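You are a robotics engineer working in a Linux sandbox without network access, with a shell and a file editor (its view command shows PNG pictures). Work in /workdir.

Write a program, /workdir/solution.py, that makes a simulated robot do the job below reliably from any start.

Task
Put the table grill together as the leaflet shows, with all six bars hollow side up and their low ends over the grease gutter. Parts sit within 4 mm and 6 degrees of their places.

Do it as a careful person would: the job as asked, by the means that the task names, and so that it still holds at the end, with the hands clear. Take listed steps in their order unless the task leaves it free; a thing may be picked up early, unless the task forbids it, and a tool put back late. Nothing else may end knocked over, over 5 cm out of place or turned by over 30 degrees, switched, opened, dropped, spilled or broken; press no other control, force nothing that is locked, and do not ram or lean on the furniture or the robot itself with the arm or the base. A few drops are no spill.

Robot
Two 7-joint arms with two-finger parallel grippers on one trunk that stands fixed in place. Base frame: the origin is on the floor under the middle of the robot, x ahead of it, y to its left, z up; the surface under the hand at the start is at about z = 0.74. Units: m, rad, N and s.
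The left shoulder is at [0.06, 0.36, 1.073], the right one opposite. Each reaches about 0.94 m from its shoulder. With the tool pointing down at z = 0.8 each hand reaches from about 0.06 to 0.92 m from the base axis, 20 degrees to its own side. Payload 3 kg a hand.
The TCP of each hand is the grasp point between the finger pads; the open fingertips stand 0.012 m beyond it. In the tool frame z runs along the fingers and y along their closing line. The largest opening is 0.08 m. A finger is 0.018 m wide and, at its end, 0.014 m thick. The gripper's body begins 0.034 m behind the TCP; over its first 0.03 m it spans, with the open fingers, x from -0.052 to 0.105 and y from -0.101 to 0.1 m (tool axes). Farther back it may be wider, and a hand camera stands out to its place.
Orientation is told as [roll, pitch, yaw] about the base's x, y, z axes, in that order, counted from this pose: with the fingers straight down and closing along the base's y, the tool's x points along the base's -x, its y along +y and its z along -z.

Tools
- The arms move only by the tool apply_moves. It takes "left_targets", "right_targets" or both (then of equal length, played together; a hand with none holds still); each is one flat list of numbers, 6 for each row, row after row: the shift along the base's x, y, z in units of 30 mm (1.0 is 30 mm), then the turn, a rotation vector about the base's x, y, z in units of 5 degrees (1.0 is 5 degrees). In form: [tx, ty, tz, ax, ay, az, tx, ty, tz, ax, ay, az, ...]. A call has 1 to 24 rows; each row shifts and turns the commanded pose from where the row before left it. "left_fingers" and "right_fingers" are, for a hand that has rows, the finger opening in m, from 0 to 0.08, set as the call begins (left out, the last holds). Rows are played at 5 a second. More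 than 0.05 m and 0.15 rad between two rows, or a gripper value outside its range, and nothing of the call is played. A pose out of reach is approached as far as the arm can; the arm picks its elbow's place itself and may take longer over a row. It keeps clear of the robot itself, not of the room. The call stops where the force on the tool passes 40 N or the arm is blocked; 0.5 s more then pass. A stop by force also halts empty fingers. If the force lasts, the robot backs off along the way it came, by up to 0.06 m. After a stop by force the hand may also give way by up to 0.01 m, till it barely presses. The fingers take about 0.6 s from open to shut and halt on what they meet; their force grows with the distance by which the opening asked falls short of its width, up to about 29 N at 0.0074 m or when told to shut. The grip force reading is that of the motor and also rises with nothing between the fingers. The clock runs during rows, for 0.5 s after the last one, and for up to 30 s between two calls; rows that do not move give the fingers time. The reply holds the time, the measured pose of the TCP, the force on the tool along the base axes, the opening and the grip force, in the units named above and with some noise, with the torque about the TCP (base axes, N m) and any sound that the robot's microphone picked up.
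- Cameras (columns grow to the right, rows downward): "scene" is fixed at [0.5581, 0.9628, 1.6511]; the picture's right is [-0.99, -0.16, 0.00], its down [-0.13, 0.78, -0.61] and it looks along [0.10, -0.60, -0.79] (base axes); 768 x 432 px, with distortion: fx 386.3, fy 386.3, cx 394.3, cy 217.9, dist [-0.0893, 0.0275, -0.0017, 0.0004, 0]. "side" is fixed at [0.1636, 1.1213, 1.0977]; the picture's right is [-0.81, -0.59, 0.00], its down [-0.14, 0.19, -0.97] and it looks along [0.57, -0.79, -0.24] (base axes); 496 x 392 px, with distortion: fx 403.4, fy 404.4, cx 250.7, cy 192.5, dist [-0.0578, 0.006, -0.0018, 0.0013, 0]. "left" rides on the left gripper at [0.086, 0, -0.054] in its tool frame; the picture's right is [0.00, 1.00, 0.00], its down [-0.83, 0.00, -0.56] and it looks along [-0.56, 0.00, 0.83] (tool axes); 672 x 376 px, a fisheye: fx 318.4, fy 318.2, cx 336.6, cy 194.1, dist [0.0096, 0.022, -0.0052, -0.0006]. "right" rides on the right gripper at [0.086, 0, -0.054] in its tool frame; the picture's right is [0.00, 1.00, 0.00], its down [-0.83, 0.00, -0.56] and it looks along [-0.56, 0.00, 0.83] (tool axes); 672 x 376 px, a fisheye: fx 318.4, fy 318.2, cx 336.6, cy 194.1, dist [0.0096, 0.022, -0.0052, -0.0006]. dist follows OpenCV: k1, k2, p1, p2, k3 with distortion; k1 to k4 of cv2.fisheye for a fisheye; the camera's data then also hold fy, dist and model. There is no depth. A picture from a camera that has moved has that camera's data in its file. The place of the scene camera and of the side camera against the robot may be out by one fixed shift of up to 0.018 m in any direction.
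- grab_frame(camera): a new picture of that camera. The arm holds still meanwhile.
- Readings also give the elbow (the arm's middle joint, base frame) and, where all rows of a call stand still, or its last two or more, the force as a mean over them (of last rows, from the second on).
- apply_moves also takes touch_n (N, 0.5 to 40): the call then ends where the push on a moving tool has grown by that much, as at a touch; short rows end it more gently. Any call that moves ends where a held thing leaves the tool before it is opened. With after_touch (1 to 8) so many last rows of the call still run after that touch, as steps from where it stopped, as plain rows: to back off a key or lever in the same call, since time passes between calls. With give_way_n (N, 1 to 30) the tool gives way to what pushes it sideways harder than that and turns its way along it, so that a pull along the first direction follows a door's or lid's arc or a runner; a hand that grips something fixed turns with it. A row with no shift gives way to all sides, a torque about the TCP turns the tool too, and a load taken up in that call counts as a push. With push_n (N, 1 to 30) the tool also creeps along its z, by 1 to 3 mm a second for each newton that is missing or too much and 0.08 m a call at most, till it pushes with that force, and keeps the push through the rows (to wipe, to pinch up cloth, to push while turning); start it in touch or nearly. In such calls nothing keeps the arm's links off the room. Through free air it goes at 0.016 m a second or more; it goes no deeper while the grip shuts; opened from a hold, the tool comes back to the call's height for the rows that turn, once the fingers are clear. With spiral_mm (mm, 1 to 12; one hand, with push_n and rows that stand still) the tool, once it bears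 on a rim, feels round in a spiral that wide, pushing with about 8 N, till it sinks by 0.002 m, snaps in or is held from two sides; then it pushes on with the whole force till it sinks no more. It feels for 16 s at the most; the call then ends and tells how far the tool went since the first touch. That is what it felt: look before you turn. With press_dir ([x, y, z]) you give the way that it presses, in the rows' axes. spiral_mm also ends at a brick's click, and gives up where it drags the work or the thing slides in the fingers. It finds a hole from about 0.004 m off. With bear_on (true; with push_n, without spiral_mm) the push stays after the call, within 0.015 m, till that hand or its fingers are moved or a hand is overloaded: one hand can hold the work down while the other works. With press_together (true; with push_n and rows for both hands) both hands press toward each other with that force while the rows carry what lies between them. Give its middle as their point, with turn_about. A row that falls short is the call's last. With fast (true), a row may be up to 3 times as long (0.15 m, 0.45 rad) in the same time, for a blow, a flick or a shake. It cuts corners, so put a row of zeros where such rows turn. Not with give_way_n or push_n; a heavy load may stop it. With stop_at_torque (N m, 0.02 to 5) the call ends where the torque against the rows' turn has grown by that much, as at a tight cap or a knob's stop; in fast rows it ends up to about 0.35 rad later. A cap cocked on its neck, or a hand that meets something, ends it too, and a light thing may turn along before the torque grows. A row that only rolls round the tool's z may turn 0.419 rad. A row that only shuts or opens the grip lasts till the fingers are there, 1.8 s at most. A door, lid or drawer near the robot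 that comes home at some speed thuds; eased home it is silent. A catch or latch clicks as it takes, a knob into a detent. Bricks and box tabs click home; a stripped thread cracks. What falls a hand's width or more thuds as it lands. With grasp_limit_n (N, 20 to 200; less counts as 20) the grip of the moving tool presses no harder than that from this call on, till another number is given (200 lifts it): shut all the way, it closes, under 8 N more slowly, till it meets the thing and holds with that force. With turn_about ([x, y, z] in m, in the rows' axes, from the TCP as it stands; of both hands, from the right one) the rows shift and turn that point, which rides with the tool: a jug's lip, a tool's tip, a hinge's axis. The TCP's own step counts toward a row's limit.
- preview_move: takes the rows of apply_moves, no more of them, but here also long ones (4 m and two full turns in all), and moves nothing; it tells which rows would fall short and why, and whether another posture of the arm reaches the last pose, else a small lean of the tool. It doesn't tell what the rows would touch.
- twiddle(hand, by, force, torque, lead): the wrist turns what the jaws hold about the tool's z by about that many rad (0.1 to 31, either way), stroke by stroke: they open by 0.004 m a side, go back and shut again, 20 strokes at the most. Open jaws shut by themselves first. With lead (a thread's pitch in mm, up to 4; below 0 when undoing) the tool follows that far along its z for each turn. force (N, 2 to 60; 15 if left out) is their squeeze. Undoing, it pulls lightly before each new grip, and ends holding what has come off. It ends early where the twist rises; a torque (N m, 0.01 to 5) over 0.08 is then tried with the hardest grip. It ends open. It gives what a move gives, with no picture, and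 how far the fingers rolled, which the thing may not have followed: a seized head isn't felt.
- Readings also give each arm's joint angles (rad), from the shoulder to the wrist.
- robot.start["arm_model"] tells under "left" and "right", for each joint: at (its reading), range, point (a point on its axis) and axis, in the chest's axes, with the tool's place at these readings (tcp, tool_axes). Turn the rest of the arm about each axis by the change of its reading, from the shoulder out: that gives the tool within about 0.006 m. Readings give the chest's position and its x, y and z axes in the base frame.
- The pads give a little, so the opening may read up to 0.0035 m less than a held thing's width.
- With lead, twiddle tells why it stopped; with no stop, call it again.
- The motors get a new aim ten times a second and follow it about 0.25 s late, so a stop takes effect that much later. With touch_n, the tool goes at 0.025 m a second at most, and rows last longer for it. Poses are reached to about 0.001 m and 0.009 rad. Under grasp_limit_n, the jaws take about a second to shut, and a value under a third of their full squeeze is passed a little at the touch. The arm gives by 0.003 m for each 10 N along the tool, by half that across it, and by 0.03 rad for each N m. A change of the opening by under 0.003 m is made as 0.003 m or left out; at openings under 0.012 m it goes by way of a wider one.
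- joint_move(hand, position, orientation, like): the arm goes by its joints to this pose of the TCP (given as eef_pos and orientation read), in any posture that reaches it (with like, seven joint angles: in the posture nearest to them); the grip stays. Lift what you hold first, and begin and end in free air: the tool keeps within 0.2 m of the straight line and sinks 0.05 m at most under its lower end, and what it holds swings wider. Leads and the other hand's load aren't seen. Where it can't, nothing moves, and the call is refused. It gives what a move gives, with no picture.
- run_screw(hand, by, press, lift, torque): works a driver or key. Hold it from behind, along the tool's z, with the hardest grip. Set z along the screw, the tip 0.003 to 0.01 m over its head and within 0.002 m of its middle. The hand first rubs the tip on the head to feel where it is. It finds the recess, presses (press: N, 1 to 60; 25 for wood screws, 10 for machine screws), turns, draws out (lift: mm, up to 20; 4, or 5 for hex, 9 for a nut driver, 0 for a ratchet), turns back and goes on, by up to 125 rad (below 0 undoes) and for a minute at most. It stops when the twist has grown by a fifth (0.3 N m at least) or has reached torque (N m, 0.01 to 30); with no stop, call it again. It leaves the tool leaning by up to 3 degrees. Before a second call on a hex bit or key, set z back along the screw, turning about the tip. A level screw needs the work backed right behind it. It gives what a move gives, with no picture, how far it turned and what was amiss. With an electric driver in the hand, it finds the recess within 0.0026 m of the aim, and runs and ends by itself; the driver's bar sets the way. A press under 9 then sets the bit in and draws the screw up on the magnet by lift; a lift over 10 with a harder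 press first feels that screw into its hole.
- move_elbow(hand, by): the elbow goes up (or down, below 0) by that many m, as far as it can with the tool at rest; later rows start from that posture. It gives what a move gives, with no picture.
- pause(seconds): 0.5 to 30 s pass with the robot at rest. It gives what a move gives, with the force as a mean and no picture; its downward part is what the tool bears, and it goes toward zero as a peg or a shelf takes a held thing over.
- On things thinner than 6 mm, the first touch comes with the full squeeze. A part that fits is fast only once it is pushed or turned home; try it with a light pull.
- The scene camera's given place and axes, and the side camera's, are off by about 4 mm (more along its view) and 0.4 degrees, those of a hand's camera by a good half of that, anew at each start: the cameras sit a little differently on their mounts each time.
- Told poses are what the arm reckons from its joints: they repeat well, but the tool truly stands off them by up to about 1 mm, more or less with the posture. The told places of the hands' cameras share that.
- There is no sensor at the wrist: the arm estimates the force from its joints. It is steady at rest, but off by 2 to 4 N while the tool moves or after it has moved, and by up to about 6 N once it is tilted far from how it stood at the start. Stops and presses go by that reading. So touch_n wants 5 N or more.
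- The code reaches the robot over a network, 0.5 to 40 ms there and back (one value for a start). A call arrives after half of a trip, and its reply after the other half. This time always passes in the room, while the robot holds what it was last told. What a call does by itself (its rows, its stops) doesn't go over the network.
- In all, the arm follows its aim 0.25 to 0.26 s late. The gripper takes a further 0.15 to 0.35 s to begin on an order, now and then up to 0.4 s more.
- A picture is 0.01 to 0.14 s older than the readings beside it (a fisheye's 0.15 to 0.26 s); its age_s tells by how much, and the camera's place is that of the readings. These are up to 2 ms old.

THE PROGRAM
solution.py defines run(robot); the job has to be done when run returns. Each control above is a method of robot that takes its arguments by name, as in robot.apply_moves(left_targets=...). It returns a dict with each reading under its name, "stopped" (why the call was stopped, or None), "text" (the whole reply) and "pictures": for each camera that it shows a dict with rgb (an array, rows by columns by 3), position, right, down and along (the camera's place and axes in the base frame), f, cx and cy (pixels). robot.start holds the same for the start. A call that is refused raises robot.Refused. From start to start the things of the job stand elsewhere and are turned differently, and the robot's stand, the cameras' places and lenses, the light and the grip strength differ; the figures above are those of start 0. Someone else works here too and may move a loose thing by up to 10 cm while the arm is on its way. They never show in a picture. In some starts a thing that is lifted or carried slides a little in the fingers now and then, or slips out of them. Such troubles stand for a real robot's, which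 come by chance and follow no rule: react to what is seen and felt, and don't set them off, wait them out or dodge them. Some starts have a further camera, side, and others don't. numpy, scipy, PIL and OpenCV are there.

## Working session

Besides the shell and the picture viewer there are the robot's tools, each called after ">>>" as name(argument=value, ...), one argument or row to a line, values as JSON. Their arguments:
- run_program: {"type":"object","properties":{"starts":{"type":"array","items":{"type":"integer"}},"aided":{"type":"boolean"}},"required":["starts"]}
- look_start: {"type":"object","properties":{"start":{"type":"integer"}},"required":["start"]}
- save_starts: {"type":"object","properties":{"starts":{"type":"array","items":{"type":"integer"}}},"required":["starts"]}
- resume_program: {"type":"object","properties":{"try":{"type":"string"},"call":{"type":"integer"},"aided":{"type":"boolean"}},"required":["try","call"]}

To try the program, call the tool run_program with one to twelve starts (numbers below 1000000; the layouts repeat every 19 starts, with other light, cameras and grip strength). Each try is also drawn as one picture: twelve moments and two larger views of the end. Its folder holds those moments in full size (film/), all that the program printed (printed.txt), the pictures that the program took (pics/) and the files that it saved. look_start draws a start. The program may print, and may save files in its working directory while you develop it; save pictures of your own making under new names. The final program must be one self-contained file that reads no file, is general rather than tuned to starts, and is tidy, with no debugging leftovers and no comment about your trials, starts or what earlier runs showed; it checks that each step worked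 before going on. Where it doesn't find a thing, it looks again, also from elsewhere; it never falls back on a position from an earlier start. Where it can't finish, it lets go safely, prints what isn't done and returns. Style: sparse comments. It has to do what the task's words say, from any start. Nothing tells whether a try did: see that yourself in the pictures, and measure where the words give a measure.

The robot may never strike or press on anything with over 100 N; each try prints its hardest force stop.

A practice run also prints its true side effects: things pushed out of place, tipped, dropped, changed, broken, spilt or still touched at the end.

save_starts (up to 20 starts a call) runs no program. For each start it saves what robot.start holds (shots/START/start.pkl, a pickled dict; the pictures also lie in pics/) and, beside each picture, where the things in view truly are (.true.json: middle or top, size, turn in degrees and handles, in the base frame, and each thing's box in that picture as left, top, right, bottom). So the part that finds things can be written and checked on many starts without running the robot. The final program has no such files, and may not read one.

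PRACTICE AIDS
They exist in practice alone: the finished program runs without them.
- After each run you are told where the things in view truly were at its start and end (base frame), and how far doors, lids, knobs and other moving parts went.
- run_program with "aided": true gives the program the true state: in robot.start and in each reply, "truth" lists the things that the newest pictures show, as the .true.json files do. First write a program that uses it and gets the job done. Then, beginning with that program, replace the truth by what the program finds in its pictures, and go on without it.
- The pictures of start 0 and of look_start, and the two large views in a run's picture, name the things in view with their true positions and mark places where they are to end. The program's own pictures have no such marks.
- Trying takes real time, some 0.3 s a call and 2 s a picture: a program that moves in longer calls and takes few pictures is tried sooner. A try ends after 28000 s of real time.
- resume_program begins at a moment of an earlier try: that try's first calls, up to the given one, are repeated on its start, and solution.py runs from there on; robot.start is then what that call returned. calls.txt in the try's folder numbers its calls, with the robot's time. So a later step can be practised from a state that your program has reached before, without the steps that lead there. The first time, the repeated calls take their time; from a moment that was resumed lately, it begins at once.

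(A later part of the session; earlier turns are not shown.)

>>> run_program(
  starts=[424,425,426,427,428,429,430,431,432,433,434,435],
  aided=false,
)

```text
start 424: the program ran to its end; ended at 545 s after 277 calls; force stops 0; side effects: none; picture: runs/095_start424/film.png
truly, at the start (base frame, m): table brazier middle [0.789, 0.171, 0.789], turned -89.0 degrees; coal pan middle [0.681, 0.626, 0.754], turned -92.0 degrees; grease gutter middle [0.622, 0.167, 0.75], turned -78.0 degrees; notched rail middle [0.708, 0.441, 0.771], turned 5.0 degrees; notched rail middle [0.712, 0.391, 0.771], turned 5.0 degrees; grill bar middle [0.665, -0.055, 0.769], turned -78.0 degrees; grill bar middle [0.673, -0.095, 0.769], turned -78.0 degrees; grill bar middle [0.682, -0.134, 0.769], turned -78.0 degrees; grill bar middle [0.69, -0.173, 0.769], turned -78.0 degrees; grill bar middle [0.698, -0.212, 0.769], turned -78.0 degrees; grill bar middle [0.707, -0.251, 0.769], turned -78.0 degrees; slotted block middle [0.71, 0.416, 0.752], turned -85.0 degrees; notched block middle [0.686, -0.153, 0.754], turned -78.0 degrees
truly, at the end (base frame, m): table brazier middle [0.731, 0.154, 0.789], turned -89.0 degrees; coal pan middle [0.749, 0.155, 0.778], turned -88.0 degrees; grease gutter middle [0.65, 0.152, 0.808], turned -88.0 degrees; notched rail middle [0.689, 0.153, 0.823], turned -89.0 degrees; notched rail middle [0.809, 0.157, 0.831], turned -88.0 degrees; grill bar middle [0.732, 0.245, 0.846], turned -88.0 degrees; grill bar middle [0.735, 0.209, 0.846], turned -88.0 degrees; grill bar middle [0.735, 0.173, 0.846], turned -88.0 degrees; grill bar middle [0.738, 0.065, 0.846], turned -88.0 degrees; grill bar middle [0.736, 0.137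, 0.846], turned -88.0 degrees; grill bar middle [0.738, 0.101, 0.846], turned -88.0 degrees
The grill is put together.

start 425: the program ran to its end; ended at 542 s after 276 calls; force stops 0; side effects: none; picture: runs/095_start425/film.png
truly, at the start (base frame, m): table brazier middle [0.899, 0.104, 0.789], turned -93.0 degrees; coal pan middle [0.833, 0.521, 0.754], turned 164.0 degrees; grease gutter middle [0.684, 0.273, 0.75], turned -99.0 degrees; notched rail middle [0.864, 0.37, 0.771], turned -4.0 degrees; notched rail middle [0.861, 0.32, 0.771], turned -4.0 degrees; grill bar middle [0.773, -0.115, 0.769], turned -98.0 degrees; grill bar middle [0.767, -0.155, 0.769], turned -98.0 degrees; grill bar middle [0.762, -0.194, 0.769], turned -98.0 degrees; grill bar middle [0.756, -0.234, 0.769], turned -98.0 degrees; grill bar middle [0.751, -0.274, 0.769], turned -98.0 degrees; grill bar middle [0.746, -0.313, 0.769], turned -98.0 degrees; notched block middle [0.759, -0.214, 0.754], turned -98.0 degrees; slotted block middle [0.862, 0.345, 0.752], turned -94.0 degrees
truly, at the end (base frame, m): table brazier middle [0.724, 0.125, 0.789], turned -93.0 degrees; coal pan middle [0.742, 0.125, 0.778], turned 88.0 degrees; grease gutter middle [0.642, 0.128, 0.808], turned -92.0 degrees; notched rail middle [0.801, 0.122, 0.831], turned -93.0 degrees; notched rail middle [0.681, 0.128, 0.823], turned 87.0 degrees; grill bar middle [0.725, 0.036, 0.846], turned -93.0 degrees; grill bar middle [0.733, 0.215, 0.846], turned -93.0 degrees; grill bar middle [0.726, 0.072, 0.846], turned -93.0 degrees; grill bar middle [0.731, 0.143, 0.846], turned -93.0 degrees; grill bar middle [0.728, 0.108, 0.846], turned -93.0 degrees; grill bar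 middle [0.732, 0.179, 0.846], turned -93.0 degrees
The grill is put together.

start 426: the program ran to its end; ended at 512 s after 264 calls; force stops 0; side effects: none; picture: runs/095_start426/film.png
truly, at the start (base frame, m): table brazier middle [0.781, 0.201, 0.789], turned 0.0 degrees; coal pan middle [0.662, 0.708, 0.754], turned -67.0 degrees; grease gutter middle [0.711, 0.34, 0.75], turned -4.0 degrees; notched rail middle [0.785, 0.512, 0.771], turned 4.0 degrees; notched rail middle [0.788, 0.462, 0.771], turned 4.0 degrees; grill bar middle [0.639, -0.035, 0.769], turned -56.0 degrees; grill bar middle [0.661, -0.068, 0.769], turned -56.0 degrees; grill bar middle [0.683, -0.102, 0.769], turned -56.0 degrees; grill bar middle [0.706, -0.135, 0.769], turned -56.0 degrees; grill bar middle [0.728, -0.168, 0.769], turned -56.0 degrees; grill bar middle [0.75, -0.202, 0.769], turned -56.0 degrees; notched block middle [0.695, -0.118, 0.754], turned -56.0 degrees
truly, at the end (base frame, m): table brazier middle [0.663, 0.167, 0.789], turned 1.0 degrees; coal pan middle [0.663, 0.185, 0.778], turned 1.0 degrees; grease gutter middle [0.664, 0.087, 0.808], turned 1.0 degrees; notched rail middle [0.664, 0.125, 0.823], turned 1.0 degrees; notched rail middle [0.662, 0.245, 0.831], turned 1.0 degrees; grill bar middle [0.754, 0.174, 0.846], turned -179.0 degrees; grill bar middle [0.718, 0.174, 0.846], turned 1.0 degrees; grill bar middle [0.682, 0.173, 0.846], turned -179.0 degrees; grill bar middle [0.61, 0.172, 0.846], turned 1.0 degrees; grill bar middle [0.646, 0.172, 0.846], turned 1.0 degrees; grill bar middle [0.574, 0.171, 0.846], turned 1.0 degrees
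The grill is put together.

start 427: the program ran to its end; ended at 537 s after 275 calls; force stops 0; side effects: none; picture: runs/095_start427/film.png
truly, at the start (base frame, m): table brazier middle [0.813, 0.06, 0.789], turned -85.0 degrees; coal pan middle [0.749, 0.505, 0.754], turned 57.0 degrees; grease gutter middle [0.623, 0.169, 0.75], turned -86.0 degrees; notched rail middle [0.821, 0.329, 0.771], turned 6.0 degrees; notched rail middle [0.827, 0.279, 0.771], turned 6.0 degrees; grill bar middle [0.742, -0.182, 0.769], turned -95.0 degrees; grill bar middle [0.738, -0.222, 0.769], turned -95.0 degrees; grill bar middle [0.734, -0.262, 0.769], turned -95.0 degrees; grill bar middle [0.731, -0.301, 0.769], turned -95.0 degrees; grill bar middle [0.727, -0.341, 0.769], turned -95.0 degrees; grill bar middle [0.724, -0.381, 0.769], turned -95.0 degrees; notched block middle [0.733, -0.281, 0.754], turned -95.0 degrees
truly, at the end (base frame, m): table brazier middle [0.696, 0.061, 0.789], turned -85.0 degrees; coal pan middle [0.713, 0.063, 0.778], turned 95.0 degrees; grease gutter middle [0.615, 0.054, 0.808], turned -85.0 degrees; notched rail middle [0.773, 0.068, 0.831], turned -85.0 degrees; notched rail middle [0.654, 0.057, 0.823], turned -85.0 degrees; grill bar middle [0.702, 0.044, 0.846], turned -85.0 degrees; grill bar middle [0.699, 0.079, 0.846], turned -85.0 degrees; grill bar middle [0.696, 0.115, 0.846], turned -85.0 degrees; grill bar middle [0.709, -0.028, 0.846], turned -85.0 degrees; grill bar middle [0.693, 0.151, 0.846], turned -85.0 degrees; grill bar middle [0.705, 0.008, 0.846], turned -85.0 degrees
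The grill is put together.

start 428: the program ran to its end; ended at 536 s after 277 calls; force stops 0; side effects: none; picture: runs/095_start428/film.png
truly, at the start (base frame, m): table brazier middle [0.823, 0.221, 0.789], turned 80.0 degrees; coal pan middle [0.765, 0.692, 0.754], turned 153.0 degrees; grease gutter middle [0.646, 0.213, 0.75], turned -92.0 degrees; notched rail middle [0.751, 0.51, 0.771], turned 3.0 degrees; notched rail middle [0.753, 0.46, 0.771], turned 3.0 degrees; grill bar middle [0.791, -0.05, 0.769], turned -120.0 degrees; grill bar middle [0.771, -0.084, 0.769], turned -120.0 degrees; grill bar middle [0.751, -0.119, 0.769], turned -120.0 degrees; grill bar middle [0.731, -0.154, 0.769], turned -120.0 degrees; grill bar middle [0.711, -0.188, 0.769], turned -120.0 degrees; grill bar middle [0.691, -0.223, 0.769], turned -120.0 degrees; notched block middle [0.741, -0.136, 0.754], turned -120.0 degrees; slotted block middle [0.752, 0.485, 0.752], turned -87.0 degrees
truly, at the end (base frame, m): table brazier middle [0.706, 0.207, 0.789], turned 81.0 degrees; coal pan middle [0.688, 0.209, 0.778], turned -99.0 degrees; grease gutter middle [0.786, 0.193, 0.808], turned -99.0 degrees; notched rail middle [0.629, 0.22, 0.831], turned -99.0 degrees; notched rail middle [0.748, 0.2, 0.823], turned -99.0 degrees; grill bar middle [0.709, 0.261, 0.846], turned -99.0 degrees; grill bar middle [0.703, 0.226, 0.846], turned -99.0 degrees; grill bar middle [0.715, 0.297, 0.846], turned -99.0 degrees; grill bar middle [0.698, 0.19, 0.846], turned -99.0 degrees; grill bar middle [0.686, 0.119, 0.846], turned -99.0 degrees; grill bar middle [0.692, 0.155, 0.846], turned -99.0 degrees
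The grill is put together.

start 429: the program ran to its end; ended at 470 s after 243 calls; force stops 0; side effects: none; picture: runs/095_start429/film.png
truly, at the start (base frame, m): table brazier middle [0.737, 0.09, 0.789], turned -90.0 degrees; coal pan middle [0.755, 0.532, 0.754], turned 10.0 degrees; grease gutter middle [0.578, 0.156, 0.75], turned -101.0 degrees; notched rail middle [0.723, 0.372, 0.771], turned -5.0 degrees; notched rail middle [0.719, 0.322, 0.771], turned -5.0 degrees; grill bar middle [0.826, -0.196, 0.769], turned -123.0 degrees; grill bar middle [0.804, -0.229, 0.769], turned -123.0 degrees; grill bar middle [0.782, -0.263, 0.769], turned -123.0 degrees; grill bar middle [0.76, -0.296, 0.769], turned -123.0 degrees; grill bar middle [0.738, -0.33, 0.769], turned -123.0 degrees; grill bar middle [0.716, -0.363, 0.769], turned -123.0 degrees; notched block middle [0.771, -0.28, 0.754], turned -123.0 degrees; slotted block middle [0.721, 0.347, 0.752], turned -95.0 degrees
truly, at the end (base frame, m): table brazier middle [0.737, 0.09, 0.789], turned -90.0 degrees; coal pan middle [0.754, 0.091, 0.778], turned -90.0 degrees; grease gutter middle [0.655, 0.09, 0.808], turned -90.0 degrees; notched rail middle [0.814, 0.091, 0.831], turned -90.0 degrees; notched rail middle [0.694, 0.09, 0.823], turned -90.0 degrees; grill bar middle [0.741, 0.036, 0.846], turned -89.0 degrees; grill bar middle [0.741, 0.0, 0.846], turned -89.0 degrees; grill bar middle [0.741, 0.072, 0.846], turned -89.0 degrees; grill bar middle [0.742, 0.108, 0.846], turned -89.0 degrees; grill bar middle [0.741, 0.144, 0.846], turned -89.0 degrees; grill bar middle [0.741, 0.18, 0.846], turned -89.0 degrees
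The grill is put together.

start 430: the program ran to its end; ended at 524 s after 271 calls; force stops 0; side effects: none; picture: runs/095_start430/film.png
truly, at the start (base frame, m): table brazier middle [0.803, 0.229, 0.789], turned -93.0 degrees; coal pan middle [0.846, 0.674, 0.754], turned 50.0 degrees; grease gutter middle [0.574, -0.094, 0.75], turned -85.0 degrees; notched rail middle [0.674, 0.48, 0.771], turned 2.0 degrees; notched rail middle [0.675, 0.43, 0.771], turned 2.0 degrees; grill bar middle [0.721, 0.017, 0.769], turned -86.0 degrees; grill bar middle [0.723, -0.023, 0.769], turned -86.0 degrees; grill bar middle [0.726, -0.062, 0.769], turned -86.0 degrees; grill bar middle [0.729, -0.102, 0.769], turned -86.0 degrees; grill bar middle [0.731, -0.142, 0.769], turned -86.0 degrees; grill bar middle [0.734, -0.182, 0.769], turned -86.0 degrees; notched block middle [0.727, -0.082, 0.754], turned -86.0 degrees; slotted block middle [0.674, 0.455, 0.752], turned -88.0 degrees
truly, at the end (base frame, m): table brazier middle [0.745, 0.247, 0.789], turned -93.0 degrees; coal pan middle [0.763, 0.246, 0.778], turned 87.0 degrees; grease gutter middle [0.664, 0.25, 0.808], turned -92.0 degrees; notched rail middle [0.703, 0.248, 0.823], turned -93.0 degrees; notched rail middle [0.823, 0.243, 0.831], turned -93.0 degrees; grill bar middle [0.751, 0.264, 0.846], turned -92.0 degrees; grill bar middle [0.749, 0.228, 0.846], turned -92.0 degrees; grill bar middle [0.747, 0.192, 0.846], turned -92.0 degrees; grill bar middle [0.752, 0.3, 0.846], turned -92.0 degrees; grill bar middle [0.754, 0.336, 0.846], turned -92.0 degrees; grill bar middle [0.746, 0.156, 0.846], turned -92.0 degrees; slotted block middle [0.674, 0.455, 0.752],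 turned -88.0 degrees
The grill is put together.

start 431: the program ran to its end; ended at 488 s after 255 calls; force stops 0; side effects: none; picture: runs/095_start431/film.png
truly, at the start (base frame, m): table brazier middle [0.818, 0.103, 0.789], turned -87.0 degrees; coal pan middle [0.717, 0.582, 0.754], turned 70.0 degrees; grease gutter middle [0.569, 0.17, 0.75], turned -92.0 degrees; notched rail middle [0.781, 0.374, 0.771], turned 9.0 degrees; notched rail middle [0.789, 0.325, 0.771], turned 9.0 degrees; grill bar middle [0.62, -0.106, 0.769], turned -78.0 degrees; grill bar middle [0.628, -0.145, 0.769], turned -78.0 degrees; grill bar middle [0.636, -0.185, 0.769], turned -78.0 degrees; grill bar middle [0.644, -0.224, 0.769], turned -78.0 degrees; grill bar middle [0.652, -0.263, 0.769], turned -78.0 degrees; grill bar middle [0.66, -0.302, 0.769], turned -78.0 degrees; notched block middle [0.64, -0.204, 0.754], turned -78.0 degrees; slotted block middle [0.785, 0.349, 0.752], turned -81.0 degrees
truly, at the end (base frame, m): table brazier middle [0.74, 0.086, 0.789], turned -87.0 degrees; coal pan middle [0.758, 0.087, 0.778], turned 93.0 degrees; grease gutter middle [0.659, 0.081, 0.808], turned -87.0 degrees; notched rail middle [0.818, 0.09, 0.831], turned -87.0 degrees; notched rail middle [0.698, 0.084, 0.823], turned -87.0 degrees; grill bar middle [0.742, 0.14, 0.846], turned -87.0 degrees; grill bar middle [0.74, 0.176, 0.846], turned -87.0 degrees; grill bar middle [0.748, 0.032, 0.846], turned -87.0 degrees; grill bar middle [0.746, 0.068, 0.846], turned -87.0 degrees; grill bar middle [0.75, -0.004, 0.846], turned -87.0 degrees; grill bar middle [0.744, 0.104, 0.846], turned -87.0 degrees
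The grill is put together.

start 432: the program ran to its end; ended at 481 s after 249 calls; force stops 0; side effects: none; picture: runs/095_start432/film.png
truly, at the start (base frame, m): table brazier middle [0.743, 0.167, 0.789], turned -95.0 degrees; coal pan middle [0.788, 0.637, 0.754], turned 116.0 degrees; grease gutter middle [0.569, 0.191, 0.75], turned -93.0 degrees; notched rail middle [0.69, 0.423, 0.771], turned 2.0 degrees; notched rail middle [0.691, 0.373, 0.771], turned 2.0 degrees; grill bar middle [0.701, -0.059, 0.769], turned -112.0 degrees; grill bar middle [0.687, -0.096, 0.769], turned -112.0 degrees; grill bar middle [0.672, -0.133, 0.769], turned -112.0 degrees; grill bar middle [0.657, -0.171, 0.769], turned -112.0 degrees; grill bar middle [0.642, -0.208, 0.769], turned -112.0 degrees; grill bar middle [0.628, -0.245, 0.769], turned -112.0 degrees; notched block middle [0.664, -0.152, 0.754], turned -112.0 degrees; slotted block middle [0.691, 0.398, 0.752], turned -88.0 degrees
truly, at the end (base frame, m): table brazier middle [0.743, 0.167, 0.789], turned -95.0 degrees; coal pan middle [0.761, 0.166, 0.778], turned 85.0 degrees; grease gutter middle [0.663, 0.175, 0.808], turned -95.0 degrees; notched rail middle [0.702, 0.171, 0.823], turned -95.0 degrees; notched rail middle [0.821, 0.159, 0.831], turned -95.0 degrees; grill bar middle [0.741, 0.077, 0.846], turned 84.0 degrees; grill bar middle [0.747, 0.149, 0.846], turned -96.0 degrees; grill bar middle [0.75, 0.185, 0.846], turned -96.0 degrees; grill bar middle [0.754, 0.22, 0.846], turned -96.0 degrees; grill bar middle [0.757, 0.256, 0.846], turned -96.0 degrees; grill bar middle [0.743, 0.113, 0.846], turned -96.0 degrees; slotted block middle [0.691, 0.398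, 0.752], turned -88.0 degrees
The grill is put together.

start 433: the program ran to its end; ended at 560 s after 286 calls; force stops 0; side effects: none; picture: runs/095_start433/film.png
truly, at the start (base frame, m): table brazier middle [0.768, 0.149, 0.789], turned -179.0 degrees; coal pan middle [0.715, 0.683, 0.754], turned -110.0 degrees; grease gutter middle [0.665, 0.321, 0.75], turned -168.0 degrees; notched rail middle [0.666, 0.49, 0.771], turned 1.0 degrees; notched rail middle [0.667, 0.44, 0.771], turned 1.0 degrees; grill bar middle [0.731, -0.021, 0.769], turned -71.0 degrees; grill bar middle [0.744, -0.059, 0.769], turned -71.0 degrees; grill bar middle [0.757, -0.096, 0.769], turned -71.0 degrees; grill bar middle [0.77, -0.134, 0.769], turned -71.0 degrees; grill bar middle [0.783, -0.172, 0.769], turned -71.0 degrees; grill bar middle [0.796, -0.21, 0.769], turned -71.0 degrees; slotted block middle [0.667, 0.465, 0.752], turned -89.0 degrees; notched block middle [0.763, -0.115, 0.754], turned -71.0 degrees
truly, at the end (base frame, m): table brazier middle [0.67, 0.163, 0.789], turned -179.0 degrees; coal pan middle [0.669, 0.145, 0.778], turned -180.0 degrees; grease gutter middle [0.668, 0.245, 0.808], turned -179.0 degrees; notched rail middle [0.671, 0.086, 0.831], turned 1.0 degrees; notched rail middle [0.668, 0.205, 0.823], turned 1.0 degrees; grill bar middle [0.723, 0.159, 0.846], turned 1.0 degrees; grill bar middle [0.759, 0.16, 0.846], turned -179.0 degrees; grill bar middle [0.651, 0.157, 0.846], turned 1.0 degrees; grill bar middle [0.579, 0.157, 0.846], turned 1.0 degrees; grill bar middle [0.615, 0.157, 0.846], turned 1.0 degrees; grill bar middle [0.687, 0.158, 0.846], turned 1.0 degrees; slotted block middle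 [0.667, 0.465, 0.752], turned -89.0 degrees
Trying again: the gutter is no longer where it was.
The grill is put together.

start 434: the program ran to its end; ended at 562 s after 287 calls; force stops 0; side effects: none; picture: runs/095_start434/film.png
truly, at the start (base frame, m): table brazier middle [0.809, 0.235, 0.789], turned -87.0 degrees; coal pan middle [0.776, 0.673, 0.754], turned -128.0 degrees; grease gutter middle [0.628, 0.2, 0.75], turned 113.0 degrees; notched rail middle [0.756, 0.506, 0.771], turned -6.0 degrees; notched rail middle [0.751, 0.456, 0.771], turned -6.0 degrees; grill bar middle [0.694, 0.019, 0.769], turned -90.0 degrees; grill bar middle [0.694, -0.021, 0.769], turned -90.0 degrees; grill bar middle [0.694, -0.061, 0.769], turned -90.0 degrees; grill bar middle [0.694, -0.101, 0.769], turned -90.0 degrees; grill bar middle [0.694, -0.141, 0.769], turned -90.0 degrees; grill bar middle [0.694, -0.181, 0.769], turned -90.0 degrees; slotted block middle [0.754, 0.481, 0.752], turned -96.0 degrees; notched block middle [0.694, -0.081, 0.754], turned -90.0 degrees
truly, at the end (base frame, m): table brazier middle [0.63, 0.253, 0.789], turned -87.0 degrees; coal pan middle [0.648, 0.254, 0.778], turned -87.0 degrees; grease gutter middle [0.549, 0.248, 0.808], turned 93.0 degrees; notched rail middle [0.708, 0.257, 0.831], turned -87.0 degrees; notched rail middle [0.589, 0.251, 0.823], turned -87.0 degrees; grill bar middle [0.633, 0.308, 0.846], turned -87.0 degrees; grill bar middle [0.636, 0.236, 0.846], turned -87.0 degrees; grill bar middle [0.634, 0.272, 0.846], turned -87.0 degrees; grill bar middle [0.631, 0.344, 0.846], turned -87.0 degrees; grill bar middle [0.638, 0.2, 0.846], turned -87.0 degrees; grill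 bar middle [0.64, 0.164, 0.846], turned -87.0 degrees
Trying again: the gutter is no longer where it was.
The grill is put together.

start 435: the program ran to its end; ended at 562 s after 278 calls; force stops 1, the hardest at 40 N; side effects: none; picture: runs/095_start435/film.png
truly, at the start (base frame, m): table brazier middle [0.769, 0.052, 0.789], turned -92.0 degrees; coal pan middle [0.765, 0.523, 0.754], turned 100.0 degrees; grease gutter middle [0.581, 0.12, 0.75], turned 95.0 degrees; notched rail middle [0.803, 0.313, 0.771], turned 3.0 degrees; notched rail middle [0.805, 0.263, 0.771], turned 3.0 degrees; grill bar middle [0.758, -0.184, 0.769], turned -98.0 degrees; grill bar middle [0.753, -0.224, 0.769], turned -98.0 degrees; grill bar middle [0.747, -0.263, 0.769], turned -98.0 degrees; grill bar middle [0.742, -0.303, 0.769], turned -98.0 degrees; grill bar middle [0.737, -0.343, 0.769], turned -98.0 degrees; grill bar middle [0.731, -0.382, 0.769], turned -98.0 degrees; notched block middle [0.745, -0.283, 0.754], turned -98.0 degrees; slotted block middle [0.804, 0.288, 0.752], turned -87.0 degrees
truly, at the end (base frame, m): table brazier middle [0.671, 0.05, 0.789], turned -93.0 degrees; coal pan middle [0.689, 0.05, 0.778], turned 88.0 degrees; grease gutter middle [0.589, 0.053, 0.808], turned 87.0 degrees; notched rail middle [0.629, 0.052, 0.823], turned -93.0 degrees; notched rail middle [0.749, 0.046, 0.831], turned -93.0 degrees; grill bar middle [0.677, 0.068, 0.846], turned 87.0 degrees; grill bar middle [0.68, 0.14, 0.846], turned -93.0 degrees; grill bar middle [0.678, 0.104, 0.846], turned -93.0 degrees; grill bar middle [0.676, 0.032, 0.846], turned -93.0 degrees; grill bar middle [0.672, -0.04, 0.846], turned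 -93.0 degrees; grill bar middle [0.674, -0.004, 0.846], turned -93.0 degrees
The grill is put together.
```

```bash
cd /workdir && cmp solution.py dev/final_v9.py && echo same && cat > dev/g095.txt <<'EOF'
424: 731 154 -89 | 749 155 778 -88 | 650 152 808 -88 | 689 153 823 -89 809 157 831 -88 | 732 245 846 -88 735 209 846 -88 735 173 846 -88 738 65 846 -88 736 137 846 -88 738 101 846 -88
425: 724 125 -93 | 742 125 778 88 | 642 128 808 -92 | 801 122 831 -93 681 128 823 87 | 725 36 846 -93 733 215 846 -93 726 72 846 -93 731 143 846 -93 728 108 846 -93 732 179 846 -93
426: 663 167 1 | 663 185 778 1 | 664 87 808 1 | 664 125 823 1 662 245 831 1 | 754 174 846 -179 718 174 846 1 682 173 846 -179 610 172 846 1 646 172 846 1 574 171 846 1
427: 696 61 -85 | 713 63 778 95 | 615 54 808 -85 | 773 68 831 -85 654 57 823 -85 | 702 44 846 -85 699 79 846 -85 696 115 846 -85 709 -28 846 -85 693 151 846 -85 705 8 846 -85
428: 706 207 81 | 688 209 778 -99 | 786 193 808 -99 | 629 220 831 -99 748 200 823 -99 | 709 261 846 -99 703 226 846 -99 715 297 846 -99 698 190 846 -99 686 119 846 -99 692 155 846 -99
429: 737 90 -90 | 754 91 778 -90 | 655 90 808 -90 | 814 91 831 -90 694 90 823 -90 | 741 36 846 -89 741 0 846 -89 741 72 846 -89 742 108 846 -89 741 144 846 -89 741 180 846 -89
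430: 745 247 -93 | 763 246 778 87 | 664 250 808 -92 | 703 248 823 -93 823 243 831 -93 | 751 264 846 -92 749 228 846 -92 747 192 846 -92 752 300 846 -92 754 336 846 -92 746 156 846 -92
431: 740 86 -87 | 758 87 778 93 | 659 81 808 -87 | 818 90 831 -87 698 84 823 -87 | 742 140 846 -87 740 176 846 -87 748 32 846 -87 746 68 846 -87 750 -4 846 -87 744 104 846 -87
432: 743 167 -95 | 761 166 778 85 | 663 175 808 -95 | 702 171 823 -95 821 159 831 -95 | 741 77 846 84 747 149 846 -96 750 185 846 -96 754 220 846 -96 757 256 846 -96 743 113 846 -96
433: 670 163 -179 | 669 145 778 -180 | 668 245 808 -179 | 671 86 831 1 668 205 823 1 | 723 159 846 1 759 160 846 -179 651 157 846 1 579 157 846 1 615 157 846 1 687 158 846 1
434: 630 253 -87 | 648 254 778 -87 | 549 248 808 93 | 708 257 831 -87 589 251 823 -87 | 633 308 846 -87 636 236 846 -87 634 272 846 -87 631 344 846 -87 638 200 846 -87 640 164 846 -87
435: 671 50 -93 | 689 50 778 88 | 589 53 808 87 | 629 52 823 -93 749 46 831 -93 | 677 68 846 87 680 140 846 -93 678 104 846 -93 676 32 846 -93 672 -40 846 -93 674 -4 846 -93
EOF
python3 dev/grade2.py dev/g095.txt; echo; head -3 runs/095_start435/calls.txt | cut -c1-250; grep -n -i "stop" runs/095_start435/calls.txt | cut -c1-300 | head -20; ls runs/095_start435/pics | wc -l
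```

```text
same
424 n 2 6 worst 3.5 mm (2.8-4.3) yaw 1 {'pan': 0.7, 'gut': 0.8, 'rail': 1.6, 'bar': 3.5}
425 n 2 6 worst 1.8 mm (1.8-2.5) yaw 1 {'pan': 0.9, 'gut': 1.4, 'rail': 1.4, 'bar': 1.8}
426 n 2 6 worst 1.5 mm (1.5-1.9) yaw 0 {'pan': 0.3, 'gut': 1.5, 'rail': 0.4, 'bar': 1.3}
427 n 2 6 worst 1.7 mm (1.5-2.2) yaw 0 {'pan': 1.0, 'gut': 0.2, 'rail': 0.7, 'bar': 1.7}
428 n 2 6 worst 1.3 mm (0.9-2.0) yaw 0 {'pan': 0.8, 'gut': 1.3, 'rail': 0.8, 'bar': 0.9}
429 n 2 6 worst 2.0 mm (2.0-2.8) yaw 1 {'pan': 1.4, 'gut': 0.5, 'rail': 1.4, 'bar': 2.0}
430 n 2 6 worst 1.9 mm (1.7-2.5) yaw 1 {'pan': 0.1, 'gut': 1.3, 'rail': 1.2, 'bar': 1.9}
431 n 2 6 worst 1.3 mm (1.1-2.1) yaw 0 {'pan': 0.1, 'gut': 0.8, 'rail': 0.2, 'bar': 1.3}
432 n 2 6 worst 1.5 mm (1.1-2.0) yaw 1 {'pan': 0.6, 'gut': 1.5, 'rail': 1.2, 'bar': 1.3}
433 n 2 6 worst 1.9 mm (1.9-2.6) yaw 1 {'pan': 1.3, 'gut': 0.8, 'rail': 1.3, 'bar': 1.9}
434 n 2 6 worst 1.3 mm (1.2-1.6) yaw 0 {'pan': 0.1, 'gut': 0.8, 'rail': 1.0, 'bar': 1.3}
435 n 2 6 worst 1.9 mm (1.4-2.5) yaw 1 {'pan': 0.9, 'gut': 1.4, 'rail': 0.2, 'bar': 1.9}

1 0.1 s grab_frame
2 0.1 s grab_frame
3 2.9 s apply_moves
172
```

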